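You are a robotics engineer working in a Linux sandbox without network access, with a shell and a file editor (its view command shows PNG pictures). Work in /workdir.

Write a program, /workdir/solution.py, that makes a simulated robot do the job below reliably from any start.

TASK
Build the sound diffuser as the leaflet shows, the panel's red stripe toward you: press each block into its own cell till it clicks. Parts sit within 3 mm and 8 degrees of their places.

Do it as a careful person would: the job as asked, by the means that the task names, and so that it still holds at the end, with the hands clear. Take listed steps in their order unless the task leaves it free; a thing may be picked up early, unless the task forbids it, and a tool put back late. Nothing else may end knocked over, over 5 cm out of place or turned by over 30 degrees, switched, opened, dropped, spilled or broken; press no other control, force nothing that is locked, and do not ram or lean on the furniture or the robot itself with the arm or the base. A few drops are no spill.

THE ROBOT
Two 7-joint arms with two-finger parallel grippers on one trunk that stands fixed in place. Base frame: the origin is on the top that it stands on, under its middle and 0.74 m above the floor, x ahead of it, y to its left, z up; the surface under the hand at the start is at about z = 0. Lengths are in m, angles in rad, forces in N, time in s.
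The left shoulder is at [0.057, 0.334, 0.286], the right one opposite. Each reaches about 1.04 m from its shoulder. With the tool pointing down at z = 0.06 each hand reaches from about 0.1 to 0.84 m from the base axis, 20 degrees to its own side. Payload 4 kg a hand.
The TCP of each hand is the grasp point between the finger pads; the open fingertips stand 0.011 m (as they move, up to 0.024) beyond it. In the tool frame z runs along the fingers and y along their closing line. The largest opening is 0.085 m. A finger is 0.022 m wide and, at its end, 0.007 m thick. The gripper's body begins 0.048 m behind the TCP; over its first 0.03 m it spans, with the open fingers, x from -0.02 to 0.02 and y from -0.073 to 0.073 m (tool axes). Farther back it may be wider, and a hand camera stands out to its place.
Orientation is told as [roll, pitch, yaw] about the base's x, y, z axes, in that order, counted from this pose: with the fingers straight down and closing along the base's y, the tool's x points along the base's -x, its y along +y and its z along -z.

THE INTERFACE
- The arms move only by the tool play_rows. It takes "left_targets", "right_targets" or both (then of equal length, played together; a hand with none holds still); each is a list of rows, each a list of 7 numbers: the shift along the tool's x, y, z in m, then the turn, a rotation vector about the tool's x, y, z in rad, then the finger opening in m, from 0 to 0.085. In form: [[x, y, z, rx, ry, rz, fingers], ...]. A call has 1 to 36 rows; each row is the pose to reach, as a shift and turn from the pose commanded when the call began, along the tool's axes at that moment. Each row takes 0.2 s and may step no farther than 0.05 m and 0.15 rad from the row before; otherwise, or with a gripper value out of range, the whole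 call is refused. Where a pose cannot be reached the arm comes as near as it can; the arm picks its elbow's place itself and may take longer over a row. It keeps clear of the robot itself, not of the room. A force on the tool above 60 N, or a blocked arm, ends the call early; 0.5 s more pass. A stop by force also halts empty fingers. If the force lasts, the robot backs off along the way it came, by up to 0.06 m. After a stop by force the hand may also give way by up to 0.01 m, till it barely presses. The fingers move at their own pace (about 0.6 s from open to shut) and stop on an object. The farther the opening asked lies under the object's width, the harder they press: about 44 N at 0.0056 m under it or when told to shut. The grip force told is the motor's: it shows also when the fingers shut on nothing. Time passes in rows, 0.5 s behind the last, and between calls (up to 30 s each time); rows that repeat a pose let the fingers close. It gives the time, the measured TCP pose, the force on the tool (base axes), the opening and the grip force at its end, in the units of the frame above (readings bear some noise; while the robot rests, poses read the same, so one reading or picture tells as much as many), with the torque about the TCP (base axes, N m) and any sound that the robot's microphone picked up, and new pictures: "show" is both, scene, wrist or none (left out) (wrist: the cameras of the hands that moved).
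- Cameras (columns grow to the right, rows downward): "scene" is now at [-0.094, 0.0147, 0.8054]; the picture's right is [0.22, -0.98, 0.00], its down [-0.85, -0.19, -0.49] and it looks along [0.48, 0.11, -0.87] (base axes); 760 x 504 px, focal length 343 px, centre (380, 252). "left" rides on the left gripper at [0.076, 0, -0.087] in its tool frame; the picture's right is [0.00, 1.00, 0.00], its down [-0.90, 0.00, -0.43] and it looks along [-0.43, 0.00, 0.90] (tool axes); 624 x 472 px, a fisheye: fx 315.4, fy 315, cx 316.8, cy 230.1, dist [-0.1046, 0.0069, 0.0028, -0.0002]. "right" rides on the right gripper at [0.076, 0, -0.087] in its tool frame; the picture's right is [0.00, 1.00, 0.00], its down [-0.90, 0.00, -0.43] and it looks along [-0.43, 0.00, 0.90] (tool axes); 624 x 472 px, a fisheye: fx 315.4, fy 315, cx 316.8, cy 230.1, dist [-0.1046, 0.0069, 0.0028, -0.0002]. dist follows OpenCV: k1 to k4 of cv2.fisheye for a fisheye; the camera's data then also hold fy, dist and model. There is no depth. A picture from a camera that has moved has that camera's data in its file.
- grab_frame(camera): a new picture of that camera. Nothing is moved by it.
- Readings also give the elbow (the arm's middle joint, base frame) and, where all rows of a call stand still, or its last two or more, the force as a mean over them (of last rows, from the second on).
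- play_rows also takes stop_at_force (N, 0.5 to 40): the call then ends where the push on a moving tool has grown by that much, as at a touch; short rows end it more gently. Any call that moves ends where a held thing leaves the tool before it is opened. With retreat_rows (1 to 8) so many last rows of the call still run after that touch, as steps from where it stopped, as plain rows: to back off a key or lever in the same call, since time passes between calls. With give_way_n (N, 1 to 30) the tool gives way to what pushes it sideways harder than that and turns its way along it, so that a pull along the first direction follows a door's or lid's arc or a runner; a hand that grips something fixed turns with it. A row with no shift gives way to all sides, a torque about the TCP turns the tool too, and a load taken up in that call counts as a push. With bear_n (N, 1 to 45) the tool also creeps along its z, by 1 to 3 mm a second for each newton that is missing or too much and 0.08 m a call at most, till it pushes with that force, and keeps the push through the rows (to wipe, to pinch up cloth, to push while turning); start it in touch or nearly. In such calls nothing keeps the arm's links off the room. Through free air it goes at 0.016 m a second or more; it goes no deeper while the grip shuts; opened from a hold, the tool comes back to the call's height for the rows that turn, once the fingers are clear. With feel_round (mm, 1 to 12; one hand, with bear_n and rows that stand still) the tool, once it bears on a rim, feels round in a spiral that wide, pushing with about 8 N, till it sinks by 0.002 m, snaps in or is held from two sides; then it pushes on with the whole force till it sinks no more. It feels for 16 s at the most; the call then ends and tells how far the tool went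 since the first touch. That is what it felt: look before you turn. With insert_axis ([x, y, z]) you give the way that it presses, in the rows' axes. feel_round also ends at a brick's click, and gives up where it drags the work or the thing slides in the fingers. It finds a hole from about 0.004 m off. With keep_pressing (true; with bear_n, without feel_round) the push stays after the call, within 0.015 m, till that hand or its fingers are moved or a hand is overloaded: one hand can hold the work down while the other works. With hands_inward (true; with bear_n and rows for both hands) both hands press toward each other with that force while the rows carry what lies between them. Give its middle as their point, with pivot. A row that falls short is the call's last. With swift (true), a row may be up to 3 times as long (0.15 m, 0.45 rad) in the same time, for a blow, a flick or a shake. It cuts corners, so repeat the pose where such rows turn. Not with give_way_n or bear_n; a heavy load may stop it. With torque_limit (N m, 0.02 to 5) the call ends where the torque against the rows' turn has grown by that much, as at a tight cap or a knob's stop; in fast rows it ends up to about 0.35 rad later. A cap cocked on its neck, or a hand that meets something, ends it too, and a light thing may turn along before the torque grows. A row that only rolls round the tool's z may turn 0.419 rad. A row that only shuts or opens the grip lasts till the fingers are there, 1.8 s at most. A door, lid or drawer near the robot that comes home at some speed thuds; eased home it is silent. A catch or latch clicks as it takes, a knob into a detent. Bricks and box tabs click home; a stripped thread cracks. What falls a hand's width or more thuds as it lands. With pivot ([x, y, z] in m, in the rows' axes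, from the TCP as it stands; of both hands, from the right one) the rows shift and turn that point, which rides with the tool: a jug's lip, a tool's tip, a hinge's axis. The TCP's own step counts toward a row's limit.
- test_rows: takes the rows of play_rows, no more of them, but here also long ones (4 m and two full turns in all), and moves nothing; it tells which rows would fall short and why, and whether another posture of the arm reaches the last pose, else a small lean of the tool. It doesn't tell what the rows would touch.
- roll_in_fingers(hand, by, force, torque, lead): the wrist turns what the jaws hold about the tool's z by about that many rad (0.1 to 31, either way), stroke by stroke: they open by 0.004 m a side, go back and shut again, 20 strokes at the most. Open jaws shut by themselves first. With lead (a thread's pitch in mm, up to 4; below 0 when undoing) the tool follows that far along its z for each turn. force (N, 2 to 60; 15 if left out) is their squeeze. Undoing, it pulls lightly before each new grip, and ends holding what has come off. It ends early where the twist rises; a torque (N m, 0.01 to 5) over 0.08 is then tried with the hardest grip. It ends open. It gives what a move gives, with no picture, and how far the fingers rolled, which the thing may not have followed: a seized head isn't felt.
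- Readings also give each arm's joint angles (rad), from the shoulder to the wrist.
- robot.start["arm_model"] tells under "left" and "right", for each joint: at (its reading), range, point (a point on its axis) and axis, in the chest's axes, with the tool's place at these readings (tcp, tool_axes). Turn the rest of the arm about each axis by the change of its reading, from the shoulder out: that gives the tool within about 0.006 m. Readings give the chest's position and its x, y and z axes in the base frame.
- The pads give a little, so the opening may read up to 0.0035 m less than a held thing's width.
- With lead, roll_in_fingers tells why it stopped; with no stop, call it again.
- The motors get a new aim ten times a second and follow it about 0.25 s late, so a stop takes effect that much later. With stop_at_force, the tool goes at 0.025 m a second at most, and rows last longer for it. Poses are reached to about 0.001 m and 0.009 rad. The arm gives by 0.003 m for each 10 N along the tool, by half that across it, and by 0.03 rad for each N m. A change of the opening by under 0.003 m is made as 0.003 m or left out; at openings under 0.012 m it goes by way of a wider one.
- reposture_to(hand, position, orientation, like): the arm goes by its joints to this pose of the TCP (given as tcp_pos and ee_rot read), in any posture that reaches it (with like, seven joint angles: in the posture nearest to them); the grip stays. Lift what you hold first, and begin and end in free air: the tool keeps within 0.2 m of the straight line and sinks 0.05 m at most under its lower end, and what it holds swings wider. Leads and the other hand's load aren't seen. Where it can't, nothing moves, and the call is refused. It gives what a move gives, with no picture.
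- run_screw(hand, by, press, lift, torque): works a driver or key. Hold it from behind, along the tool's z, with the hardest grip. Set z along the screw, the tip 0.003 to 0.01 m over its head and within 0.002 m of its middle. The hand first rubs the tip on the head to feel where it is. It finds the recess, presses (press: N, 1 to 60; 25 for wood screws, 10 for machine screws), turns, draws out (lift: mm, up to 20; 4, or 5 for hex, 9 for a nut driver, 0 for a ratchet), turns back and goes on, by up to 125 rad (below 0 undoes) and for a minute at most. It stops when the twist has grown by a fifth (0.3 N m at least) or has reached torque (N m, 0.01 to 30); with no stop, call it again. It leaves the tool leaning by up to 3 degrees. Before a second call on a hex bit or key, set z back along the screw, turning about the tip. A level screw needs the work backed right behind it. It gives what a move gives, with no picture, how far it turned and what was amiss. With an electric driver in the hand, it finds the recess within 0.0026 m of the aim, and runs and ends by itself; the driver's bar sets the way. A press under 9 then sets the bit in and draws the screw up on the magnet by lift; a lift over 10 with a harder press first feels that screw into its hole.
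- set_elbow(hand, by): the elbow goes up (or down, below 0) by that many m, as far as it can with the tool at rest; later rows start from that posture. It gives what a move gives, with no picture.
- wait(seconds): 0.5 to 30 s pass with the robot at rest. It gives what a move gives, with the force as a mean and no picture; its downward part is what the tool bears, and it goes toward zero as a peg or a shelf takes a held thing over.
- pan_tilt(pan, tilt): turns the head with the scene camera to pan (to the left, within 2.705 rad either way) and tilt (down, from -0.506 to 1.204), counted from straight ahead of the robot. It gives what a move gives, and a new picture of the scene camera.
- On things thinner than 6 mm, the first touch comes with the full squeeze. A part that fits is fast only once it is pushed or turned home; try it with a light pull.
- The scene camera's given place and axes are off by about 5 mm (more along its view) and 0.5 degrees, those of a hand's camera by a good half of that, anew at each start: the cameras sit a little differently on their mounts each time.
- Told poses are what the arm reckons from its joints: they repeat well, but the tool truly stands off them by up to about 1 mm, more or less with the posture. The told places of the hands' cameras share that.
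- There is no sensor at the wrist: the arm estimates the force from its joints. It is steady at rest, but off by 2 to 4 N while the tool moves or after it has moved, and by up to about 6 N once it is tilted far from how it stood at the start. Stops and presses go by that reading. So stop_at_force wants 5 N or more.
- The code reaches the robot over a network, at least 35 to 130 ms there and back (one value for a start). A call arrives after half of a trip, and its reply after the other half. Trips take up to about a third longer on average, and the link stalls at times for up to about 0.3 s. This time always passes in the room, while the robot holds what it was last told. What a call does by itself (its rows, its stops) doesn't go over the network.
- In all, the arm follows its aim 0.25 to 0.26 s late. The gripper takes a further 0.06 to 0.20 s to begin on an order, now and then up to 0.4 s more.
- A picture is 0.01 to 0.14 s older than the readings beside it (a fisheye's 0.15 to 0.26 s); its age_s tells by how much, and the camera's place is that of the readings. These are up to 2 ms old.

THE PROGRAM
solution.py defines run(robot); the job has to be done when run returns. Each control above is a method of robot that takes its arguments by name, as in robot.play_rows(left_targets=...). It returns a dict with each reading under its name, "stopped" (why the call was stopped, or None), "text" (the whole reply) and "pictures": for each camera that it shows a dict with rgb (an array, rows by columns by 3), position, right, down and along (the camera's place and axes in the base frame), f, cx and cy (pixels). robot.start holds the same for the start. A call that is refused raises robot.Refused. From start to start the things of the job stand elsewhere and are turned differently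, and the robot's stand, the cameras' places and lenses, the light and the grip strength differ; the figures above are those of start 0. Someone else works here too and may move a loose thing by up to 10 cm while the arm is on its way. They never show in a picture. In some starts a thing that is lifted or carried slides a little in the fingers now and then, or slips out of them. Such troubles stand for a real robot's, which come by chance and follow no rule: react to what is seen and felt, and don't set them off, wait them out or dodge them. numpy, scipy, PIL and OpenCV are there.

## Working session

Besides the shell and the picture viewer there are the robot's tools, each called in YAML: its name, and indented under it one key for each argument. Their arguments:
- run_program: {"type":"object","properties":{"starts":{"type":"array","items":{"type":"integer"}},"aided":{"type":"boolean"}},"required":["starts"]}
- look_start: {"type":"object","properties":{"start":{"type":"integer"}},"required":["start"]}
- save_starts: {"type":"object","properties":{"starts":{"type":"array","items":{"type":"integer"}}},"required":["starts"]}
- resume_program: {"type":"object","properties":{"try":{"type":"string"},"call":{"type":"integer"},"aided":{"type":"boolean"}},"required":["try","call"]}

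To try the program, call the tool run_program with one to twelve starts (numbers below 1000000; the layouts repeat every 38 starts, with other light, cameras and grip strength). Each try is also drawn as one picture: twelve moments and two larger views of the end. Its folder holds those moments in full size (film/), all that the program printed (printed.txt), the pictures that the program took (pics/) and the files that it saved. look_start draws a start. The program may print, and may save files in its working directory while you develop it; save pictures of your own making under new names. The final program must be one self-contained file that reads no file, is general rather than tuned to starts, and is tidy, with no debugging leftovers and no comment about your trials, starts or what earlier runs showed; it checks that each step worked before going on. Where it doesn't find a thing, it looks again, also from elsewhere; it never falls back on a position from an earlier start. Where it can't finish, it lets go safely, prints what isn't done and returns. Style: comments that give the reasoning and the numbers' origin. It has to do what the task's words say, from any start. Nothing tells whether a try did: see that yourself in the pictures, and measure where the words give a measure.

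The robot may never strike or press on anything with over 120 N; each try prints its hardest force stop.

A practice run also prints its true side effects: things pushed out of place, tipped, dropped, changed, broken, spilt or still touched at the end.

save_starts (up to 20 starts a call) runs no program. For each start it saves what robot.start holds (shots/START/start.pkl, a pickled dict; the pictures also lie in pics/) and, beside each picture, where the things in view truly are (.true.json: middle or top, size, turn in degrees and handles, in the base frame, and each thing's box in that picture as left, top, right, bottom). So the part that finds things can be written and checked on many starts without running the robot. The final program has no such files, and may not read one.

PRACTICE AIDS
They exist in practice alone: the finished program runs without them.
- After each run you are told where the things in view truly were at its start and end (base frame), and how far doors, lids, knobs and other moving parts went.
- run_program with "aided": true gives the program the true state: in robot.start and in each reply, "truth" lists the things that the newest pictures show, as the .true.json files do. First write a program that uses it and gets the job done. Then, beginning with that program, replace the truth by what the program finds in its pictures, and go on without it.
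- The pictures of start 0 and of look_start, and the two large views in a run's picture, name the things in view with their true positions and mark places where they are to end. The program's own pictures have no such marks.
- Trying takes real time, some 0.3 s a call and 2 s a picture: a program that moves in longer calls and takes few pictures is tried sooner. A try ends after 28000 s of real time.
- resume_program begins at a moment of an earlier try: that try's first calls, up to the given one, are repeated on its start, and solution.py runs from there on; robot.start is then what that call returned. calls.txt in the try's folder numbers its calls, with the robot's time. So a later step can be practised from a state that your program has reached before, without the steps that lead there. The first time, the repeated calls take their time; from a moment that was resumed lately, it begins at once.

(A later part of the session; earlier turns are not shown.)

```bash
cd /workdir/dev; cat parts/60_bench.py parts/70_plan.py
```

```text
# ---------------------------------------------------------------- what is on the bench
# The robot's own stand, and the bench's back board, as the hand cameras show them.
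STAND = Boxes.spans([[-0.055, 0.055, -0.055, 0.055, 0.0, 0.045],    # the mast's foot
                     [-0.075, 0.080, -0.032, 0.032, 0.045, 0.115],  # its plate
                     [-0.075, 0.020, -0.028, 0.028, 0.115, 0.400],  # its pole, which leans back
                     [-0.130, -0.015, -0.040, 0.040, 0.400, 0.850],
                     [0.005, 0.110, 0.282, 0.386, 0.0, 0.250],      # the arms' feet
                     [0.005, 0.110, -0.386, -0.282, 0.0, 0.250],
                     [-0.400, 1.100, -0.460, -0.385, 0.0, 0.140]])
# Till they have been seen, the hand keeps out of wherever the blocks and the leaflet may be.
UNSEEN = Boxes.spans([[-1.0, 1.5, -1.0, 1.0, -0.1, 0.12]])
UNSEEN_LEAFLET = Boxes.spans([[0.42, 1.1, -0.45, -0.22, 0.0, 0.275], [0.42, 1.1, -0.22, -0.15, 0.0, 0.12]])
# Survey views of the left and the right hand: x, y, z, yaw, pitch. They overlap, and the last
# ones face the leaflet's side of the bench.
SURVEY = ([(0.74, 0.09, 0.23, 3.14, 0.40), (0.48, 0.16, 0.26, 3.14, 0.30), (0.30, 0.15, 0.26, 3.14, 0.0),
           (0.14, 0.10, 0.26, 0.0, 0.25)],
          [(0.14, -0.10, 0.26, 0.0, 0.25), (0.40, -0.08, 0.26, 0.0, 0.1), (0.62, -0.04, 0.26, 0.0, 0.0)])
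BENCH_X, BENCH_Y = (-0.08, 0.98), (-0.37, 0.41)  # where a block can be


class Bench:
    """The panel, the leaflet and the blocks, as last seen."""

    def __init__(self, panel):
        self.panel, self.sheet = panel, None
        self.loose, self.seated = [], {}  # Blocks; the colour in each finished cell

    def ground(self, panel_top=PANEL_TOP):
        """The board and the panel on it."""
        (bx, by), (px, py) = BOARD_HALF, PANEL_HALF
        return Boxes.spans([[-bx, bx, -by, by, 0, BOARD_TOP], [-px, px, -py, py, 0, panel_top]]).at(self.panel)

    def fixtures(self):
        """The robot's stand, and the leaflet with the stand behind it."""
        return Boxes.join([STAND] + [Boxes.spans([SHEET + [-0.06, 0.002]]).at(s) for s in [self.sheet] if s])

    def blocks(self):
        return self.loose + [Block(colour, self.panel @ cell_pose(cell, colour)) for cell, colour in self.seated.items()]

    def complete(self, colour):
        return list(self.seated.values()).count(colour) == COUNT[colour]

    def block_boxes(self, without=None):
        return Boxes.join(b.box() for b in self.blocks() if b is not without)

    def obstacles(self, without=None):
        """All that the hand has to keep off: also the bench's top and the cleats round the panel."""
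        px, py = PANEL_HALF + 0.014
        low = Boxes.spans([[-1, 1, -1, 1, -0.1, 0], [-px, px, -0.065, 0.065, 0, 0.02], [-0.065, 0.065, -py, py, 0, 0.02]])
        return Boxes.join([low.at(self.panel), self.ground(), self.fixtures(), self.block_boxes(without)])

    def over_panel(self, points, margin=0.0):
        return (np.abs(self.panel.inv().apply(points)[..., :2]) < PANEL_HALF + margin).all(-1)

    def fallen(self, block):
        """Whether the block is on the panel, or leans over it."""
        return self.over_panel(block.pose.p, 0.012) or self.over_panel(block.box().corners(), -0.002).any()

    def stands_in(self, block, cell):
        return np.linalg.norm((self.panel @ cell_pose(cell, block.colour)).p - block.pose.p) < 0.006

    def patch(self, view, block):
        """The block's surroundings, without other blocks that are nearer or of its colour."""
        far = lambda b: np.linalg.norm(b.pose.p - view.pose.p)
        others = [b for b in self.blocks() if b is not block]
        cover = [b.box(0.001) for b in others if far(b) < far(block) or (b.colour == block.colour and b in self.loose)]
        twins = [b.box(0.001) for b in others if b.colour == block.colour]
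        return Patch(view, block.colour, block.pose.p, Boxes.join([self.fixtures(), view.arms] + cover), Boxes.join(twins))

    def measure(self, views, block, reach):
        """Fit the block's pose in the nearest views that show it. Tells whether it is there."""
        fallen = self.fallen(block)
        views = [v for v in views if v.shows(block.box()) > 0.6]
        views = sorted(views, key=lambda v: np.linalg.norm(block.pose.p - v.pose.p))[:4 if fallen else 2]
        if not views:
            return False
        patches = [self.patch(view, block) for view in views]
        others = [b.box(-0.003) for b in self.blocks() if b is not block]
        # On the panel a block may rest on the walls, stand in a cell, or be caught any way round.
        tops = [PANEL_TOP, CELL_FLOOR + 0.001] if fallen else [PANEL_TOP]
        fits = [fit_resting(patches, Boxes.join([self.ground(top)] + others), block.pose, reach) for top in tops]
        if fallen and len(views) > 1:
            fits.append(fit_free(patches, block.pose, reach))
        scores = [np.mean([patch.score(pose.p[None], pose.R[None]) for patch in patches]) for pose in fits]
        before, block.pose = block.pose, fits[int(np.argmax(scores - 0.07 * (np.arange(len(fits)) == 2)))]
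        block.heading *= np.round(before.R[:, 2] @ block.pose.R[:, 2])  # forgotten if it has fallen over
        seen, block.sure = max(patch.support(block) for patch in patches)
        block.seen_from = np.linalg.norm(block.pose.p - views[0].pose.p) / max(seen, 0.1)
        on_bench = BENCH_X[0] < block.pose.p[0] < BENCH_X[1] and BENCH_Y[0] < block.pose.p[1] < BENCH_Y[1]
        self.dbg = (seen, block.sure, scores, [patch.support(block) for patch in patches])
        return on_bench and seen > (0.25 if fallen else 0.4) and block.sure > 1 and max(scores) > 0.5 * seen

    def update(self, views):
        """Forget the blocks that these views show to be gone, measure anew those that they show
        well, and add those that are new."""
        self.loose[:] = [block for block in self.loose if not self.complete(block.colour)]
        for block in list(self.loose) if views else []:
            view = min(views, key=lambda v: np.linalg.norm(block.pose.p - v.pose.p) / (v.shows(block.box()) + 0.01))
            distance = np.linalg.norm(block.pose.p - view.pose.p)
            if distance > 0.42 or view.shows(block.box()) < 0.7:
                continue
            seen, sure = self.patch(view, block).support(block)
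            if seen > 0.7 and (sure < 1 or distance / seen < max(0.26, block.seen_from)):
                if not self.measure(views, block, 0.004):
                    self.loose.remove(block)
        found = [block for view in views for block in self.discover(view, views)]
        for block in found:  # once more, now that its neighbours are known
            if not self.measure(views, block, 0.004):
                self.loose.remove(block)

    def discover(self, view, views):
        """Add the blocks that explain patches of colour not yet accounted for; gives the new ones."""
        pixel, new = 0.002, []
        xs, ys = (np.arange(max(low, c - 0.36), min(high, c + 0.36), pixel)
                  for (low, high), c in zip((BENCH_X, BENCH_Y), view.pose.p))
        if not len(xs) or not len(ys):
            return new
        places = grid(xs, ys, 0.0)
        log, free = view.at(places)
        for colour in (c for c in reversed(LENGTH) if not self.complete(c)):  # the tall ones hide the most
            blob = (view.looks(colour, log, pixel, free) > 0.05) & (free > 0.9)
            blob = cv2.morphologyEx(np.uint8(blob), cv2.MORPH_CLOSE, np.ones((3, 3))) > 0
            # Glare makes any block look white; the other colours may show in front of another block.
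            known = [b.box(0.004 if b in self.loose else 0.002) for b in self.blocks() if colour in (b.colour, "white")]
            blob[blob] = ~Boxes.join([self.fixtures(), view.arms] + known).hide(view.pose.p, places[blob])
            for _ in range(8):
                depth = cv2.distanceTransform(np.pad(np.uint8(blob), 1), cv2.DIST_L2, 3)[1:-1, 1:-1]
                if depth.max() * pixel < 0.011:  # thinner than a block seen past another
                    break
                apart = np.linalg.norm(places - places[np.unravel_index(depth.argmax(), depth.shape)], axis=2)
                middle = places[(depth > depth.max() / 2) & (apart < LENGTH[colour] / 2)].mean(0)
                blob &= apart > 0.02
                for height in (0.03, 0.06, 0.09, 0.12):  # on the bench, on the panel, on seated blocks
                    block = Block(colour, Pose(middle + (view.pose.p - middle) * height / view.pose.p[2], np.eye(3)))
                    if self.over_panel(block.pose.p, 0.012) == (height > PANEL_TOP) and self.measure(views, block, 0.012):
                        blob[blob] = ~block.box(0.004).hide(view.pose.p, places[blob])
                        self.loose.append(block)
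                        new.append(block)
                        break
        return new


# ---------------------------------------------------------------- planning
HOVER, LIFT = 0.10, 0.07     # the hand looks from so far back along its fingers, and lifts so far
REACH = (0.27, 0.715)        # from shoulder to wrist, with the elbow off both its ends
BEND = 2.04                  # the end of the wrist's bend (arm model)
HANDLING = 5.0               # what one more handling costs; more than any awkward grasp or long way
STEEPEST = np.radians(62)    # the most that the hand leans; flatter, its housing meets the bench
SQUEEZE = 0.008              # the opening asked lies so far under a block's width: the full grip

# By how much the jaws may be rolled and yawed off a block's faces; they turn it square as they shut.
SKEWS = [(roll, yaw) for roll in (0.0, 0.22, -0.22, 0.44, -0.44) for yaw in (0.0, 0.3, -0.3, 0.55, -0.55)]

Grasp = namedtuple("Grasp", "cost handlings block pose width opening")


def backed(pose, distance=HOVER):
    return pose.shifted(-pose.R[:, 2] * distance)


def hand_room(poses, opening, width, obstacles):
    """For each pose, the clearance that the hand has on its way in or out along its fingers, with
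    the fingers at that opening and shutting to the block's width. Parts behind the fingers are told 5 mm
    less than they have, as they are placed less surely."""
    hand, back = hand_boxes(opening), UP * HOVER / 2
    shutting = [hand_boxes(w).pick(PADS) for w in (width, (width + opening) / 2)]
    parts = Boxes.join([Boxes(hand.c - back, hand.R, hand.h + back)] + shutting)
    gaps = parts.at(*poses).gaps(obstacles, 0.02).reshape(len(poses), -1)
    gaps[:, [i for i in range(len(hand.c)) if i not in PADS]] -= 0.005
    return gaps.min(1)


def strain(arm, pose):
    """A cost for a wrist near the ends of its reach or its bend at the pose, backed off from it or
    lifted; infinite beyond them."""
    far, bend = zip(*(arm.stretch(p) for p in (pose, backed(pose), pose.shifted(UP * LIFT))))
    if min(far) < REACH[0] or max(far) > REACH[1] or max(bend) > BEND + 0.2:
        return np.inf
    return (15 * max(0, REACH[0] + 0.06 - min(far)) + 15 * max(0, max(far) - REACH[1] + 0.05)
            + 6 * max(0, max(bend) - BEND + 0.3))


def tried(earlier, pose):
    """A cost for being near poses that have been of no use."""
    return sum(1.5 + 4 * (angle(pose.R, R) < 0.2) for p, R in earlier if np.linalg.norm(pose.p - p) < 0.03)


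def effort(arm, pose):
    """A cost for the way to the pose; it also keeps an arm to its own side."""
    return np.linalg.norm(pose.p - arm.pose.p) + 0.15 * angle(pose.R, arm.pose.R) + 3 * max(0, -arm.side * pose.p[1] - 0.08)


def handlings(block, pose, width):
    """How often the block, once taken at this pose, has yet to be set down before it can go into its
    cell, and a cost for how awkward that is. One held by its head goes straight in; one held aslant
    by its head is first stood up; one held otherwise is first laid down in the open; one held
    straight by its foot has to be taken again aslant before it can be laid down."""
    hand = hand_boxes(width).at(pose).corners() - block.pose.p
    facing = -pose.R[:, 2] @ block.pose.R  # how squarely each pair of faces looks toward the hand
    standing = abs(block.pose.R[2, 2]) > 0.7

    def awkward(axis):
        """The cost of setting it down on the far one of these faces; the hand must stay over that face."""
        over = (hand @ block.pose.R[:, axis] * np.sign(facing[axis])).min() + block.half[axis]
        slant = np.arccos(min(1.0, abs(facing[axis])))
        return slant + 30 * max(0, 0.025 - over) if slant < STEEPEST and over > 0.005 else np.inf

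    if not block.foot_toward(-pose.R[:, 2]):
        if abs(facing[2]) > 0.9999 and np.abs(pose.inv().apply(block.pose.p)[:2]).max() < 1e-4:
            return 0, 0.0
        if awkward(2) < np.inf:
            return 1, awkward(2)
    lying = min(awkward(0), awkward(1)) if standing else 0.0
    return (2, lying) if lying < np.inf else (3, 0.0)


def grasps(block, obstacles, makeshift=False):
    """Ways to take the block, the best for each direction of the hand. makeshift: also askew, shallow
    or by the very end, for one that is hemmed in or lies crosswise at the end of the reach."""
    found = []
    for axis, (roll, yaw) in itertools.product(range(3), SKEWS if makeshift else SKEWS[:1]):
        width, across = 2 * block.half[axis], block.pose.R[:, axis]
        if abs(across[2]) > 0.72 or width > 0.06:
            continue
        top, end = sorted((k for k in range(3) if k != axis), key=lambda k: -abs(block.pose.R[2, k]))
        up = block.pose.R[:, top] * np.sign(block.pose.R[2, top])
        along = np.cross(across, up)
        skew = rot(along * roll + up * yaw)
        # The fingertips go 21 mm down its sides, which keeps them 4 mm over a seated block of
        # the next lower colour; on a white one 14 mm, which keeps them 4 mm over the panel.
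        deep = min(0.021, 2 * block.half[top] - 0.016)
        span = block.half[end] - 0.003 if makeshift else np.clip(block.half[end] - 0.014, 0.009, 0.03)
        options = []
        for lean, flip in itertools.product(np.radians(np.arange(-60, 61, 15)), (1, -1)):
            z = -up * np.cos(lean) - along * np.sin(lean)
            R = np.stack([np.cross(flip * across, z), flip * across, z], 1)
            if -(skew @ z)[2] < np.cos(STEEPEST):
                continue
            for shift, depth in itertools.product(np.linspace(-span, span, 5), (deep, 0.011)[:1 + makeshift]):
                pads = block.pose.p + along * shift + up * (block.half[top] - depth + 0.011 * np.cos(lean))
                square, pose = (backed(Pose(pads, axes), pad_reach(width)) for axes in (R, skew @ R))
                count, cost = handlings(block, square, width)
                count = max(count, makeshift)  # it may stay askew, and then has to be set down
                cost += (HANDLING * count + 0.5 * abs(lean) + 15 * abs(shift) + 100 * (deep - depth)
                         + 5 * abs(roll) + 3 * abs(yaw))
                options.append(((lean, flip), Grasp(cost, count, block, pose, width, OPEN)))
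        poses, best = [grasp.pose for _, grasp in options], {}
        for slack in (0.012, 0.022, 0.034, 0.047)[:4 if makeshift else 2] if poses else ():
            opening = min(OPEN, width + slack)
            rooms = hand_room(poses, opening, width, obstacles)
            owns = hand_boxes(opening).at(*poses).gaps(block.box()).reshape(len(poses), -1).min(1)
            for (way, grasp), room, own in zip(options, rooms, owns):
                cost = grasp.cost + 200 * max(0, 0.012 - room) + 120 * max(0, 0.011 - own)
                if room > 0.002 and own > 0.003 and (way not in best or cost < best[way].cost):
                    best[way] = grasp._replace(cost=cost, opening=opening)
        found += best.values()
    return found


def load_boxes(arm):
    """The hand and what it holds, in the tool's axes."""
    return Boxes.join([hand_boxes(arm.width), arm.held.box()] if arm.held else [hand_boxes(OPEN), hand_boxes(arm.width)])


def arm_follows(arm, q, poses, obstacles):
    """The joint angles after the path, or None if the arm cannot follow it with its links clear."""
    result = arm.follow(q, poses)
    if result is None:
        return None
    shoulder, elbow, wrist = np.moveaxis(result[1], 1, 0)
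    links = Boxes.bars(np.vstack([(shoulder + elbow) / 2, elbow]), np.vstack([elbow, wrist]), LINK_RADIUS)
    return result[0] if links.gaps(obstacles).min() > 0.01 else None


def route(arm, goal, then, obstacles):
    """A clear path to the goal from which the arm can go on through the poses in then, or None.
    The lowest is taken, so that a block that slips has not far to fall."""
    start, parts = arm.pose, load_boxes(arm)
    room = lambda poses: parts.at(*poses).gaps(obstacles).reshape(len(poses), -1).min(1)
    at_ends = room([start, goal])
    if at_ends[1] < 0.003:
        return None
    middle = np.array([0.38, 0.15 * arm.side, 0.28])  # the arm is at ease there at any yaw
    then = [pose for a, b in zip([goal] + then, then) for pose in line(a, b)]
    makeshift = None
    for by_middle, turns in itertools.product((False, True), (0, 1)):
        plain = line(start, goal, turns=turns)
        if by_middle:
            via = Pose(middle, plain[len(plain) // 2].R)
            plain = line(start, via) + line(via, goal)
        misses = 0
        for height, slope in [(0, 0)] + list(itertools.product((0.17, 0.21, 0.26, 0.32), (1.0, 1e6))):
            path = [start]
            for pose in [start] + plain + [goal]:
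                top = min(height, *(end.p[2] + slope * (np.linalg.norm(pose.p[:2] - end.p[:2]) + 1e-5) for end in (start, goal)))
                path += line(path[-1], pose.shifted(UP * max(0, top - pose.p[2])))
            path = path[2:] + line(path[-1], goal)
            # 2 cm of room are wanted, less only near an end that has less.
            from_ends = np.linalg.norm(np.array([pose.p for pose in path])[:, None] - [start.p, goal.p], axis=2)
            if (room(path) < np.minimum(0.02, (at_ends - 0.003 + 0.15 * from_ends).min(1))).any():
                continue
            q = arm_follows(arm, arm.q, path + then, obstacles)
            if q is not None and not arm.awkward(q):
                return path
            makeshift = makeshift or (path if q is not None else None)
            misses += 1
            if misses == 2:
                break
    return makeshift


def open_spots(bench, obstacles):
    """Level places on the bench or the board with their room: the distance to the nearest thing."""
    spots = grid(np.arange(0.12, 0.72, 0.02), np.arange(-0.32, 0.31, 0.02), 0.0).reshape(-1, 3)
    off_board = (np.abs(bench.panel.inv().apply(spots)[:, :2]) - BOARD_HALF).max(1)
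    spots[:, 2] = np.where(off_board < 0, BOARD_TOP, 0.0)
    tall = obstacles.pick(obstacles.corners()[..., 2].max(1) > BOARD_TOP + 0.005)
    posts = Boxes.bars(spots, spots + UP * 0.15, 0.0)
    return spots, posts.gaps(tall, 0.12), np.abs(off_board)


def set_down_poses(arm, bench, obstacles, used):
    """Tool poses for setting the held block down in the open, the best first: on its foot if the
    hand's lean allows it, else lying, and so that it can be taken again in a better way. used: poses
    that have not led on."""
    block, (spots, room, off_edge) = arm.held, open_spots(bench, obstacles)
    # A block that slips should neither fall among the seated ones nor off the bench's open edge.
    way = arm.pose.p + (spots - arm.pose.p) * np.linspace(0, 1, 12)[:, None, None]
    length = np.linalg.norm(spots - arm.pose.p, axis=1)
    carry = length * (1 + 3 * bench.over_panel(way, 0.03).mean(0)) + 8 * np.maximum(0, spots[:, 1] - BENCH_Y[1] + 0.17)
    carry += 3 * np.maximum(0, -arm.side * spots[:, 1] - 0.08)  # an arm works best on its own side
    # Which way in the tool's axes may come down, and the handlings left after that. The last resort
    # is to let it down as it hangs, till it or the fingertips touch.
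    ways = list(zip((block.pose.R * np.sign(block.pose.R[2])).T, (1, 1, 2 if block.foot_toward(-UP) else 0))) + [(UP, 3)]
    queue, corners = [], block.box().corners()[0]
    for down, left in ways:
        if down[2] < np.cos(STEEPEST + 0.1):
            continue
        level = rot(swing(arm.pose.R @ down, -UP)) @ arm.pose.R
        height = max((corners @ down).max(), tip_reach(arm.width) + 0.004 if left == 3 else 0) - block.pose.p @ down
        radius = np.linalg.norm(np.cross(corners - block.pose.p, down), axis=1).max()
        # It has to be taken again from above, which this arm does best 0.35 to 0.6 m from its shoulder.
        far = np.linalg.norm((spots - arm.shoulder)[:, :2], axis=1)
        costs = (carry + np.linalg.norm(spots - bench.panel.p, axis=1)
                 + 20 * np.maximum(0, np.abs(far - 0.47) - 0.12) + 15 * np.maximum(0, radius + 0.06 - room))
        costs[(room < radius + 0.025) | (off_edge < radius + 0.015)] = np.inf
        chosen = []
        for i in np.argsort(costs)[:np.isfinite(costs).sum()]:
            if len(chosen) < 14 and all(np.linalg.norm(spots[i] - spots[j]) > 0.05 for j in chosen):
                chosen.append(i)
        options = [(costs[i], Pose(spots[i] + UP * height - R @ block.pose.p, R))
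                   for i in chosen for R in rot(np.outer(np.arange(12) * np.pi / 6, UP)) @ level]
        clear = hand_room([pose for _, pose in options], OPEN, arm.width, obstacles) if options else []
        found = []
        for (cost, pose), gap in zip(options, clear):
            cost += 60 * (0.015 - gap) + 0.3 * angle(pose.R, arm.pose.R) + strain(arm, pose) + tried(used, pose)
            cost += 3 * HANDLING * max(0, left - 1)  # these may lead no further
            if gap > 0.002 and cost < np.inf:
                found.append((cost + HANDLING * left, cost, pose))
        queue += sorted(found, key=lambda entry: entry[0])[:25]
    # The cost of the next grasp takes long to work out, so that is done only for the pose that leads.
    while queue:
        _, cost, pose = queue.pop(min(range(len(queue)), key=lambda i: queue[i][0]))
        if cost is None:
            yield pose
            continue
        again = grasps(Block(block.colour, pose @ block.pose, block.heading), bench.obstacles())
        queue.append((cost + min([g.cost + strain(arm, g.pose) for g in again] + [4 * HANDLING]), None, pose))


def seat_pose(panel, cell, block, quarter):
    """The tool's pose with the held block seated in the cell, turned by so many quarter turns."""
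    upright = Pose(block.pose.p, block.pose.R * ([1, 1, 1] if block.pose.R[2, 2] < 0 else [1, -1, -1]))
    return panel @ cell_pose(cell, block.colour) @ Pose(np.zeros(3), rot(UP * quarter * np.pi / 2)) @ upright.inv()


def held_by_head(block):
    """Whether the block stands foot first along the fingers, square to the pads, well centred and
    gripped deeply enough."""
    axis = block.pose.R[:, 2] * np.sign(block.pose.R[2, 2])
    head = block.pose.p - axis * block.half[2]
    return (axis[2] > np.cos(0.26) and abs(head[0]) < 0.009 and tip_reach(SIDE) - head[2] > 0.007
            and np.abs(block.pose.R[1]).max() > np.cos(0.04) and not block.foot_toward(-UP))
```

```bash
cd /workdir/dev; cat parts/80_job.py
```

```text
# ---------------------------------------------------------------- the job
GUARD = 9.0      # N; a touch. The force reading is off by up to 4 N while the arm moves.
GRIP_BEARS = 19.0  # N; a block clicks home at about 16 N and slides in a weak grip from about 22 N
PRESS = 32.0     # N; with the fingertips on its head
RELEASE = 0.052  # the opening that lets go of a block among its neighbours
CELL_DEPTH = PANEL_TOP - CELL_FLOOR
PARKING = np.array([0.32, 0.50, 0.32])  # the left hand's; high up and beside the bench
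EASY = [-1.75, 0.55, -1.8, 1.8, 0.55, 1.45, 0.0]  # joints there: elbow up and out, all far from their ends


class Builder:
    def __init__(self, robot):
        self.robot, self.arms = robot, [Arm(robot, "left"), Arm(robot, "right")]
        self.bench, self.plan = None, {}
        self.parked, self.surveys = set(), 0
        self.vain = []    # tool poses at which a grasp has failed
        self.used = []    # tool poses at which a block was set down since the last one went in
        self.around = []  # views of the panel, if nothing has been touched since they were taken

    def other(self, arm):
        return self.arms[arm is self.arms[0]]

    # ------------------------------------------------------------ moving
    def obstacles(self, arm):
        parts = [self.bench.obstacles() if self.bench else STAND, *self.other(arm).boxes()]
        parts += [] if self.surveys else [UNSEEN]
        parts += [] if self.bench and self.bench.sheet else [UNSEEN_LEAFLET]
        return Boxes.join(parts)

    def move(self, arm, poses, **options):
        """Play a path; a block in the fingers has to stay there. Tells whether the arm got through."""
        self.parked.discard(arm)
        stopped = arm.play(poses, **options)
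        if arm.held and arm.width < arm.opening + SQUEEZE / 2:
            arm.held = None
            raise Failed("the block slipped out of the fingers")
        return arm.arrived and not stopped

    def travel(self, arm, poses, **options):
        if not self.move(arm, poses, **options):
            raise Failed(f"the {arm.name} arm was stopped on its way")

    def go(self, arm, choices):
        """Go to the first goal that has a route; choices are (goal, poses to follow later, label).
        Gives that label."""
        self.park(self.other(arm))
        arm.ease()
        obstacles = self.obstacles(arm)
        for goal, then, label in choices:
            path = route(arm, goal, then, obstacles)
            if path:
                self.travel(arm, path, opening=None if arm.held else OPEN, hold=1)
                return label
        raise Failed(f"no way for the {arm.name} arm")

    def park(self, arm):
        """Take the arm out to its own side, where it hides nothing and is not in the other's way.
        Its elbow drifts as it works; there it has the room to take an easy posture again."""
        if arm in self.parked:
            return
        place, obstacles = PARKING * [1, arm.side, 1], self.obstacles(arm)
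        goals = [Pose(place, tool(arm.side * yaw)) for yaw in (3.0, 2.3, 1.6, 3.9)]
        paths = (route(arm, goal, [], obstacles) for goal in sorted(goals, key=lambda g: angle(g.R, arm.pose.R)))
        path = next(filter(None, paths), None)
        if path:
            self.travel(arm, path, opening=OPEN)
        if not path or arm.awkward(arm.q):
            self.untwist(arm, goals[0])
        arm.ease()
        self.parked.add(arm)

    def untwist(self, arm, goal):
        """Go to a goal high over the bench by a change of posture. That swings the arm wide, so
        the hand first rises and goes as near to the goal as it can."""
        high = Pose(np.r_[arm.pose.p[:2], goal.p[2]], arm.pose.R)
        self.move(arm, line(arm.pose, high) + line(high, Pose(goal.p, high.R)))
        arm.reposture(goal, EASY)

    # ------------------------------------------------------------ looking
    def picture(self, arm):
        held = [arm.held.box(0.006).at(arm.pose)] if arm.held else []
        view = View(self.robot.grab_frame(camera=arm.name)["pictures"][arm.name], arm,
                    Boxes.join([*self.other(arm).boxes(), arm.boxes()[0].pick([0])] + held))
        if arm.camera_error is not None:
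            view.mount(arm.camera_error)
        return view

    def pictures(self, arm, poses):
        """A view from each of the poses that the arm can get to."""
        views = []
        for pose in poses:
            try:
                self.go(arm, [(pose, [], None)])
                views.append(self.picture(arm))
            except Failed as error:
                print("View left out:", error)
        return views

    def find_panel(self):
        """The panel's rough pose, from the head camera."""
        for pan, tilt in ((0.0, 1.05), (0.3, 0.95), (-0.3, 1.15)):
            self.robot.pan_tilt(pan=pan, tilt=tilt)
            panel = find_panel(View(self.robot.grab_frame(camera="scene")["pictures"]["scene"]))
            if panel is not None:
                return panel
        raise Failed("the panel is not in sight")

    def calibrate(self, arm):
        """Find the hand camera's mounting error, and the panel's exact pose, from above the panel.
        Gives the views taken."""
        for height in (0.17, 0.20, 0.185):
            poses = [Pose(self.bench.panel.p + rot(UP * yaw) @ [ahead, 0, height], tool(yaw, 0.1))
                     for yaw, ahead in ((1.57 * arm.side, 0.03), (3.0 * arm.side, 0.07), (4.6 * arm.side, 0.03))]
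            views = self.pictures(arm, poses)
            if len(views) > 1:
                error, panel, miss = calibrate(views, self.bench.panel)
                if miss < 0.6:
                    arm.camera_error, self.bench.panel = error, panel
                    return views
        raise Failed("the panel's cells could not be measured")

    def look_round_panel(self):
        """Slanting views from four sides tell how a block lies that has fallen on the panel."""
        arm = min(self.arms, key=lambda a: a in self.parked)
        self.around = self.pictures(arm, [Pose(self.bench.panel.p + rot(UP * yaw) @ [-0.085, 0, 0.25], tool(yaw, -0.35))
                                          for yaw in arm.side * np.array([0.3, 1.5, 2.7, 4.4])])
        self.bench.update(self.around)

    def survey(self):
        """Look over the whole bench; each further survey looks from other places, and closer."""
        shift = np.array([[0, 0, 0], [0.05, 0.06, -0.04], [-0.03, -0.07, -0.04]])[self.surveys % 3]
        views = []
        for arm, places in zip(self.arms, SURVEY):
            if arm.camera_error is None:
                views += self.calibrate(arm)
            views += self.pictures(arm, [Pose(p + shift * [1, arm.side, 1], tool(yaw, pitch)) for *p, yaw, pitch in places])
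        if not self.plan:
            self.read_leaflet(views)
        self.bench.update(self.around + views)
        self.surveys += 1

    def read_leaflet(self, views):
        sheet = find_leaflet(views, self.bench.panel)
        plan = sheet and next(filter(None, (read_plan(view, sheet) for view in views)), None)
        if plan:
            self.bench.sheet, self.plan = sheet, plan

    def check_load(self, arm):
        """Look at how the block sits in the fingers, since it may have slid, and at what lies
        below. Gives the view."""
        view = self.picture(arm)
        arm.held.pose = fit_held(view, arm.pose, arm.held) or arm.held.pose
        arm.held.heading += heading_seen(view, Block(arm.held.colour, arm.pose @ arm.held.pose), NOTHING)
        view.arms = Boxes.join([view.arms, arm.held.box(0.006).at(arm.pose)])
        self.bench.update([view])
        return view

    # ------------------------------------------------------------ taking a block
    def choose_grasp(self, blocks, arms):
        """The best grasp that an arm can get to, as (arm, grasp), or None."""
        for arm in arms:
            arm.ease()
        for makeshift in (False, True):
            options = []
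            for grasp in (g for block in blocks for g in grasps(block, self.bench.obstacles(block), makeshift)):
                pose, vain = grasp.pose, tried(self.vain, grasp.pose)
                for arm in arms if makeshift or vain < 4 else ():
                    cost = (grasp.cost + vain + strain(arm, pose) + 25 * max(0, 1.6 - grasp.block.sure)
                            + effort(arm, backed(pose)) + 0.8 * (arm in self.parked))
                    if cost < np.inf:
                        options.append((cost, arm, grasp))
            for _, arm, grasp in sorted(options, key=lambda option: option[0])[:40]:
                other = self.other(arm)  # it will be parked by then
                obstacles = Boxes.join([self.bench.obstacles(), *other.boxes(None if other in self.parked else EASY)])
                if route(arm, backed(grasp.pose), [grasp.pose, grasp.pose.shifted(UP * LIFT)], obstacles):
                    return arm, grasp
        return None

    def fetch(self, colour):
        """Pick up a block that is in the way on the panel, else one of that colour or, if all
        are hemmed in, a neighbour. Gives the arm."""
        loose = self.bench.loose
        if any(map(self.bench.fallen, loose)) and not self.around:
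            self.look_round_panel()
        wanted = list(filter(self.bench.fallen, loose)) or [b for b in loose if b.colour == colour]
        near = [b for b in loose if b not in wanted and any(np.linalg.norm(b.pose.p - w.pose.p) < 0.13 for w in wanted)]
        choice = self.choose_grasp(wanted, self.arms) or self.choose_grasp(near, self.arms)
        # Look from just above it, since it may have been moved, and choose again.
        for _ in range(3):
            if choice is None:
                break
            arm, grasp = choice
            self.vain.append(grasp.pose)
            self.go(arm, [(backed(grasp.pose), [grasp.pose, grasp.pose.shifted(UP * LIFT)], None)])
            view = self.picture(arm)
            self.bench.update([view] + (self.around if self.bench.fallen(grasp.block) else []))
            if grasp.block not in loose:
                raise Failed(f"the {grasp.block.colour} block is no longer there")
            grasp.block.heading += heading_seen(view, grasp.block, self.bench.block_boxes(grasp.block))
            self.vain.pop()
            choice = self.choose_grasp([grasp.block], [arm])
            if choice and np.linalg.norm(backed(choice[1].pose).p - arm.pose.p) < 0.04 \
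                    and angle(choice[1].pose.R, arm.pose.R) < 0.45:
                self.take(*choice)
                return arm
        raise Failed(f"no {colour} block is in sight and in reach")

    def take(self, arm, grasp):
        block, self.around = grasp.block, []
        self.bench.loose.remove(block)  # if this fails, it was not as it seemed and has to be found anew
        self.vain.append(grasp.pose)
        self.travel(arm, line(arm.pose, backed(grasp.pose)), opening=grasp.opening)
        self.move(arm, line(arm.pose, grasp.pose, 0.02), stop_at_force=GUARD)
        if np.linalg.norm(arm.pose.p - grasp.pose.p) > 0.004:
            raise Failed("the fingers touched something on their way down")
        pose = arm.pose.inv() @ block.pose
        arm.play([], opening=grasp.width - SQUEEZE, hold=2)
        # The pads centre the block and turn it square to them, unless friction locks it askew
        # first. Each rad of that adds a pad's width to the opening.
        face = pose.R[:, np.abs(pose.R[1]).argmax()]
        skew, locked = swing(face * np.sign(face[1]), np.eye(3)[1]), (arm.width - grasp.width) / 0.022
        if not -0.14 < locked < min(0.35, 0.14 + np.linalg.norm(skew)):
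            raise Failed(f"the fingers did not shut on the {block.colour} block's faces")
        self.vain.pop()
        square = rot(unit(skew) * max(0, np.linalg.norm(skew) - max(0, locked - 0.03)))
        pads = UP * pad_reach(grasp.width)
        arm.held = Block(block.colour, Pose((square @ (pose.p - pads) + pads) * [1, 0, 1], square @ pose.R), block.heading)
        self.travel(arm, line(arm.pose, arm.pose.shifted(UP * LIFT), 0.02), hold=1)
        if grasp.handlings:
            self.check_load(arm)

    # ------------------------------------------------------------ placing it
    def let_go(self, arm, opening, away):
        arm.held = None
        arm.play([], opening=opening, hold=2)
        self.travel(arm, line(arm.pose, arm.pose.shifted(away), 0.025))

    def put_down(self, arm, depth):
        """Lower the held block, by depth at the most, till it touches, and let go."""
        self.move(arm, line(arm.pose, arm.pose.shifted(-UP * depth), 0.0025), stop_at_force=GUARD - 2)
        self.bench.loose.append(Block(arm.held.colour, arm.pose @ arm.held.pose, arm.held.heading))
        self.used.append(arm.pose)
        self.let_go(arm, OPEN, -arm.pose.R[:, 2] * HOVER)

    def set_down(self, arm):
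        """Set the held block down in the open. It may have slid on the way, or the place may have
        been taken; if the pictures keep disagreeing, the touch has to do."""
        for look in (True, True, True, False):
            poses = set_down_poses(arm, self.bench, self.obstacles(arm), self.used)
            pose = self.go(arm, ((p.shifted(UP * LIFT), [p, backed(p)], p) for p in poses))
            if look:
                target, upside_down = pose @ arm.held.pose, arm.held.foot_toward(-UP)
                self.check_load(arm)
                pose = target @ arm.held.pose.inv()
                if (hand_room([pose], OPEN, arm.width, self.obstacles(arm))[0] > 0 and angle(pose.R, arm.pose.R) < 0.3
                        and arm.held.foot_toward(-UP) == upside_down
                        and arm.held.box(0.01).at(pose).gaps(self.bench.block_boxes())[0] > 0):
                    break
        self.travel(arm, line(arm.pose, pose.shifted(UP * 0.025), 0.025), hold=1)
        self.put_down(arm, 0.05)

    def insert(self, arm, cells):
        """Press the held block into one of the cells till it clicks."""
        block, bench, arm.clicked = arm.held, self.bench, False
        # The block's foot passes 15 mm over the tallest seated block.
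        rise = UP * (max([CELL_DEPTH] + [LENGTH[c] for c in bench.seated.values()]) + 0.015)

        def fits(pose):
            return (held_by_head(block) and hand_room([pose], RELEASE, SIDE, self.obstacles(arm))[0] > 0
                    and block.box().at(pose).gaps(Boxes.join(b.box() for b in bench.loose))[0] > 0)

        for _ in range(3):
            ways = [(seat_pose(bench.panel, cell, block, quarter), (cell, quarter)) for cell in cells for quarter in range(4)]
            cell, quarter = self.go(arm, ((pose.shifted(rise), [pose], way) for pose, way
                                          in sorted(ways, key=lambda w: effort(arm, w[0])) if fits(pose)))
            # Block and panel are measured in the same picture, so the camera's errors largely cancel.
            view = self.check_load(arm)
            panel = fit_panel(view, bench.panel, Boxes.join([view.arms, bench.block_boxes()]))
            seat = seat_pose(panel, cell, block, quarter)
            if not held_by_head(block):
                return self.set_down(arm)
            if fits(seat) and self.lower_into(arm, seat, rise):
                placed = Block(block.colour, panel @ cell_pose(cell, block.colour))
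                top = Pose(placed.pose.p + UP * block.half[2] - seat.R[:, 2] * tip_reach(0.0), seat.R)
                try:
                    self.let_go(arm, RELEASE, UP * (top.p[2] + CELL_DEPTH + 0.008 - arm.pose.p[2]))
                    if not arm.clicked:
                        self.press_on_top(arm, top, placed)
                finally:
                    bench.loose.append(placed)
                    self.note_click(arm)
                return self.travel(arm, line(arm.pose, top.shifted(UP * 0.04)))
            self.travel(arm, line(arm.pose, Pose(np.r_[arm.pose.p[:2], seat.p[2]] + rise, arm.pose.R), 0.02))
        raise Failed("the block did not go into its cell")

    def note_click(self, arm):
        """After a click, count the block that stands in a cell of its own as seated."""
        for block in list(self.bench.loose) if arm.clicked else []:
            for cell in self.empty_cells(block.colour):
                if self.bench.stands_in(block, cell):
                    self.bench.loose.remove(block)
                    self.bench.seated[cell] = block.colour
        arm.clicked = False

    def lower_into(self, arm, seat, rise):
        """Lower the held block into its cell and press it as hard as the grip bears. Tells whether
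        it went in."""
        self.travel(arm, line(arm.pose, seat.shifted(rise)), hold=1)
        self.move(arm, line(arm.pose, seat.shifted(-UP * 0.003), 0.02), stop_at_force=GUARD)
        if 0.005 < arm.pose.p[2] - seat.p[2] < CELL_DEPTH + 0.005 and not arm.clicked:  # it stands on a wall
            self.move(arm, [], hold=5, bear_n=GUARD + 3, feel_round=4, insert_axis=(-UP @ arm.pose.R).tolist())
        if arm.pose.p[2] - seat.p[2] < CELL_DEPTH - 0.004 and not arm.clicked:
            # The arm gives by 0.7 mm for each N.
            self.move(arm, line(arm.pose, arm.pose.shifted(-UP * 0.022), 0.002), stop_at_force=GRIP_BEARS)
        return arm.clicked or arm.pose.p[2] - seat.p[2] < 0.005

    def press_on_top(self, arm, top, block):
        """Press a block that stands in its cell with the shut fingertips till it clicks. top: the tool's
        pose with the fingertips on the seated block."""
        arm.play([], opening=0.0, hold=2)
        self.move(arm, line(arm.pose, top.shifted(UP * 0.005), 0.01), stop_at_force=GUARD)
        self.move(arm, line(arm.pose, top.shifted(-UP * 0.028), 0.002), stop_at_force=PRESS)
        if not arm.clicked:
            if abs(arm.pose.p[2] - top.p[2]) < 0.004:  # down on the cell's floor, yet no click
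                block.heading = -6.0
            raise Failed("the block did not click" + (", so it is upside down" if block.heading else ""))

    # ------------------------------------------------------------ the whole job
    def free(self, arm):
        """Get the hand clear and empty after a step that failed."""
        if arm.held:
            rise = max(0.0, 0.15 + LENGTH[arm.held.colour] - arm.pose.p[2])
            self.move(arm, line(arm.pose, arm.pose.shifted(UP * rise), 0.02))
            self.check_load(arm)
            try:
                self.set_down(arm)
            except Failed:
                if arm.held:  # no better place can be reached
                    self.put_down(arm, arm.pose.p[2])
        elif arm.pose.p[2] < 0.2:
            arm.play([], opening=min(OPEN, arm.width + 0.015), hold=2)
            arm.play(line(arm.pose, backed(arm.pose), 0.02))

    def recover(self, failures):
        """Free the hand and look again: nearby; then, if a block is missing or steps keep failing,
        round the panel and everywhere."""
        bench, self.around = self.bench, []
        for arm in self.arms:
            if arm not in self.parked:
                self.free(arm)
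                bench.update([self.picture(arm)])
                if failures > 1:
                    self.park(arm)
        puzzled = lambda: len(bench.blocks()) < sum(COUNT.values()) or failures % 3 == 0
        if puzzled() or any(map(bench.fallen, bench.loose)):
            self.look_round_panel()
        for arm in self.arms:
            self.note_click(arm)  # a block that slips just over its cell may click in by itself
        if puzzled():
            self.survey()

    def empty_cells(self, colour):
        return [cell for cell, c in self.plan.items() if c == colour and cell not in self.bench.seated]

    def handle_one(self, colour, cells):
        """Take a block, and press it in or else set it down where it can be taken better."""
        for arm in self.arms:
            if arm.awkward(arm.q):
                self.park(arm)
        arm = self.fetch(colour)
        if arm.held.colour == colour and held_by_head(arm.held):
            self.insert(arm, cells)
        else:
            self.set_down(arm)

    def fill(self, colour):
        """One step of the leaflet: all blocks of a colour. A block takes up to three handlings; many
        more mean that it cannot be done."""
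        failures, upset, rounds = 0, False, 0
        while (cells := self.empty_cells(colour)) or upset:
            rounds += 1
            if rounds > 40:
                raise Failed(f"a {colour} block cannot be placed")
            try:
                if upset:
                    self.recover(failures)
                else:
                    self.handle_one(colour, cells)
                upset = False
            except (Failed, self.robot.Refused) as error:
                print("Trying again:", error)
                failures, upset = failures + 1, True
            if self.empty_cells(colour) != cells:
                failures, rounds, self.used = int(upset), 0, []

    def build(self):
        for arm in self.arms[::-1]:
            self.park(arm)
        self.bench = Bench(self.find_panel())
        while self.surveys < 3 and not (self.plan and len(self.bench.loose) >= sum(COUNT.values())):
            self.survey()
        if not self.plan:
            raise Failed("the leaflet could not be read")
        for colour in LENGTH:
            self.fill(colour)

    def finish(self):
        """Leave the hands empty and clear, and tell what is not done."""
        for arm in self.arms:
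            try:
                self.free(arm)
                self.park(arm)
            except (Failed, self.robot.Refused) as error:
                print(f"The {arm.name} arm is not clear:", error)
        missing = {colour: n - list(self.bench.seated.values() if self.bench else []).count(colour) for colour, n in COUNT.items()}
        if any(missing.values()):
            print("Not done. Blocks still to press in:", {colour: n for colour, n in missing.items() if n})
        else:
            print("Done: every block is pressed home in its cell.")


def run(robot):
    builder = Builder(robot)
    try:
        builder.build()
    except (Failed, robot.Refused) as error:
        print("Stopped:", error)
    builder.finish()
```

```bash
cd /workdir/dev; cat debug.py lg.sh
```

```text
# ================================================================ DEBUG (not in the final file)
import pickle as _pk, time as _time, traceback as _tb
np.set_printoptions(precision=1, suppress=True, linewidth=170)
_T0 = _time.time()
_D = dict(calls=0, t=0.0, meta=[], states={}, truth=[], last=None)


class _Proxy:
    def __init__(s, r):
        s._r, s.start, s.Refused = r, r.start, r.Refused

    def __getattr__(s, k):
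        f = getattr(s._r, k)

        def g(**kw):
            try:
                r = f(**kw)
            except s.Refused as e:
                print('   REFUSED', k, e)
                raise
            _D['calls'] += 1; _D['t'] = r.get('t', _D['t']); _D['last'] = r
            if k == 'grab_frame':
                _D['truth'] = r.get('truth') or []; _D['pic'] = r['pictures'][kw['camera']]
            if r.get('stopped') or r.get('heard') or k == 'reposture_to' or 'feel_round' in kw:
                n = 'left' if 'left_targets' in kw or kw.get('hand') == 'left' else 'right'
                _log('  ', k.replace('play_rows', ''), n[0], 'feel' if 'feel_round' in kw else kw.get('stop_at_force', ''), np.array(r[n + '_tcp_pos']) * 1e3,
                     'F', np.array(r[n + '_ft_force']), 'w %.1f g %.0f' % (r[n + '_gripper_width'] * 1e3, r[n + '_grip_force']), r.get('heard') or '', str(r.get('stopped')).split('): ')[-1].replace('the force on the tool changed', 'touch')[:60])
            return r
        return g


def _log(*a):
    with open('log.txt', 'a') as f: _print('[%d %.0f]' % (_D['calls'], _D['t']), *a, file=f)


_print = print


def print(*a):
    _log('!!', *a)
    if not str(a[0]).startswith(('Trying', 'View')): _print('[%d]' % _D['calls'], *a)


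def _err(colour, p):
    T = [np.array(t['centre']) for t in _D['truth'] if colour in t['name'] and 'centre' in t]
    return (p - min(T, key=lambda c: np.linalg.norm(c - p))) * 1e3 if T else None


def _tilt(colour, p):
    T = [t for t in _D['truth'] if colour in t['name'] and np.linalg.norm(p - t['centre']) < 0.015]
    return 'tilt %d' % T[0]['tilt'] if T else ''


def _state(s):
    b = s.bench
    return dict(panel=b and tuple(b.panel), sheet=b and b.sheet and tuple(b.sheet), seated=b and dict(b.seated),
                loose=b and [(k.colour, tuple(k.pose), (k.seen_from, k.heading, k.sure)) for k in b.loose], plan=dict(s.plan), surveys=s.surveys,
                parked=[a.name for a in s.parked], vain=[tuple(v) for v in s.vain],
                arms=[dict(pose=tuple(a.pose), q=a.q, width=a.width, opening=a.opening, err=a.camera_error,
                           held=a.held and (a.held.colour, tuple(a.held.pose), a.held.heading)) for a in s.arms])


def _dump():
    _pk.dump(dict(meta=_D['meta'], states=_D['states'], model=_D['model']), open('dbg.pkl', 'wb'))


class _Stop(Exception):
    pass


_B = Builder


class Builder(_B):
    def picture(s, arm):
        v = super().picture(arm)
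        _D['meta'].append(dict(call=_D['calls'], arm=arm.name, lens=v.lens, jpg=cv2.imencode('.png', _D['pic']['rgb'])[1], truth=_D['truth'], state=_state(s), tag=_D.get('tag')))
        return v

    def calibrate(s, arm):
        _D['tag'] = 'calib'; v = super().calibrate(arm); _D['tag'] = 'survey'
        _log('calibrated', arm.name, arm.camera_error * 1e3, flat_numbers(s.bench.panel) * [1e3, 1e3, 57.3]); return v

    def survey(s):
        _D['tag'] = 'survey'; super().survey()
        _log('survey', s.surveys, 'plan', bool(s.plan), [sum(b.colour == c for b in s.bench.blocks()) for c in COUNT], 'cpu %.0f' % _time.process_time())

    def fetch(s, colour):
        _D['states'][_D['calls']] = _state(s); _D['tag'] = 'hover'
        if len(_D['states']) % 4 == 0: _dump()
        if len(s.bench.seated) >= STOP_SEATED or _D['t'] > STOP_T: raise _Stop()
        _log('fetch', colour, [sum(b.colour == c for b in s.bench.blocks()) for c in COUNT])
        return super().fetch(colour)

    def take(s, arm, g):
        _log(' take', arm.name, g.block.colour, g.block.pose.p * 1e3, 'err', _err(g.block.colour, g.block.pose.p), 'h%d cost %.1f sure %.1f head %.1f lean %.0f' % (g.handlings, g.cost, g.block.sure, -g.block.heading * np.sign(g.block.pose.R[:, 2] @ g.pose.R[:, 2]), np.degrees(np.arccos(min(1, -g.pose.R[2, 2])))))
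        try: super().take(arm, g)
        except Failed:
            _log('  take failed w %.1f' % (arm.width * 1e3), 'off', (arm.pose.p - g.pose.p) * 1e3, 'opening %.0f' % (g.opening * 1e3)); raise

    def check_load(s, arm):
        before = arm.held.pose; _D['tag'] = 'load'
        v = super().check_load(arm); p = arm.held.pose
        _log('  load', 'FIT NONE' if p is before else '', 'shift', (p.p - before.p) * 1e3, 'turn %.1f' % np.degrees(angle(p.R, before.R)), 'err', _err(arm.held.colour, (arm.pose @ p).p), 'w %.1f' % (arm.width * 1e3), 'head %.1f' % (-arm.held.heading * np.sign(p.R[2, 2])), _tilt(arm.held.colour, (arm.pose @ p).p))
        return v

    def lower_into(s, arm, seat, rise):
        r = super().lower_into(arm, seat, rise)
        _log('  lowered', r, 'click', arm.clicked, 'off seat', (arm.pose.p - seat.p) * 1e3, 'block at', (seat @ arm.held.pose).p * 1e3)
        return r

    def park(s, arm):
        if arm not in s.parked: _log('  park', arm.name, arm.q)
        super().park(arm)

    def insert(s, arm, cells):
        _D['drop'] = _rng.random() < DROP and _D.get('drops', 0) < 6
        try: super().insert(arm, cells)
        finally: _D['drop'] = False

    def move(s, arm, poses, **o):
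        if _D.get('drop') and arm.held and 'stop_at_force' not in o and len(poses) > 3:
            over = [i for i, p in enumerate(poses) if s.bench.over_panel((p @ arm.held.pose).p, 0.01)]
            if over:
                _D['drop'] = False; _D['drops'] = _D.get('drops', 0) + 1; k = _rng.choice(over)
                arm.play(poses[:k + 1]); _log('  TEST DROP', arm.held.colour, (arm.pose @ arm.held.pose).p * 1e3)
                arm.play(poses[k + 1:k + 4], opening=0.046, hold=1); arm.play([], opening=0.03, hold=2); arm.held = None
                raise Failed('test drop')
        return super().move(arm, poses, **o)

    def set_down(s, arm):
        super().set_down(arm); b = s.bench.loose[-1]
        _log(' set down', b.pose.p * 1e3, 'up' if abs(b.pose.R[2, 2]) > .7 else 'lying')


def run(robot):
    st = None
    if RESUME:
        d = _pk.load(open('/workdir/runs/%s/dbg.pkl' % RESUME[0], 'rb')); st = d['states'][RESUME[1]]
        robot.start['arm_model'] = d['model']; _D['calls'] = RESUME[1]
    _D['model'] = robot.start['arm_model']
    global _rng; _rng = np.random.default_rng(int(robot.start['pictures']['scene']['rgb'].sum()))
    b = Builder(_Proxy(robot))
    try:
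        if st:
            b.bench = Bench(Pose(*st['panel'])); b.bench.sheet = Pose(*st['sheet']); b.bench.seated = st['seated']
            for c, p, f in st['loose']:
                b.bench.loose.append(Block(c, Pose(*p))); k = b.bench.loose[-1]; k.seen_from, k.heading, k.sure = f
            b.plan, b.surveys, b.vain = st['plan'], st['surveys'], [Pose(*v) for v in st['vain']]
            b.parked = {a for a in b.arms if a.name in st['parked']}
            for a, x in zip(b.arms, st['arms']): a.camera_error, a.opening = x['err'], x['opening']
            for colour in LENGTH: b.fill(colour)
        else:
            b.build()
    except (Failed, robot.Refused) as e:
        print('Stopped:', e)
    except _Stop:
        print('debug stop')
    except Exception:
        print(_tb.format_exc()[-1500:])
    _dump()
    b.finish()
    _log('end; cpu %.0f' % _time.process_time(), 'wall %.0f' % (_time.time() - _T0))
#!/bin/bash
# lg.sh RUN FROM TO
awk -v a=$2 -v b=$3 '{n=substr($1,2)+0} n>=a && n<=b' /workdir/runs/$1/log.txt | grep -v "\] *[lr] [79].0 .*touch by" | sed 's/err None//; s/touch by as much.*/touch/; s/it sank and bears.*/sank/; s/  */ /g; s/Trying again: //; s/^\[\([0-9]*\) [0-9]*\]/\1/' | cut -c1-${4:-130}
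```

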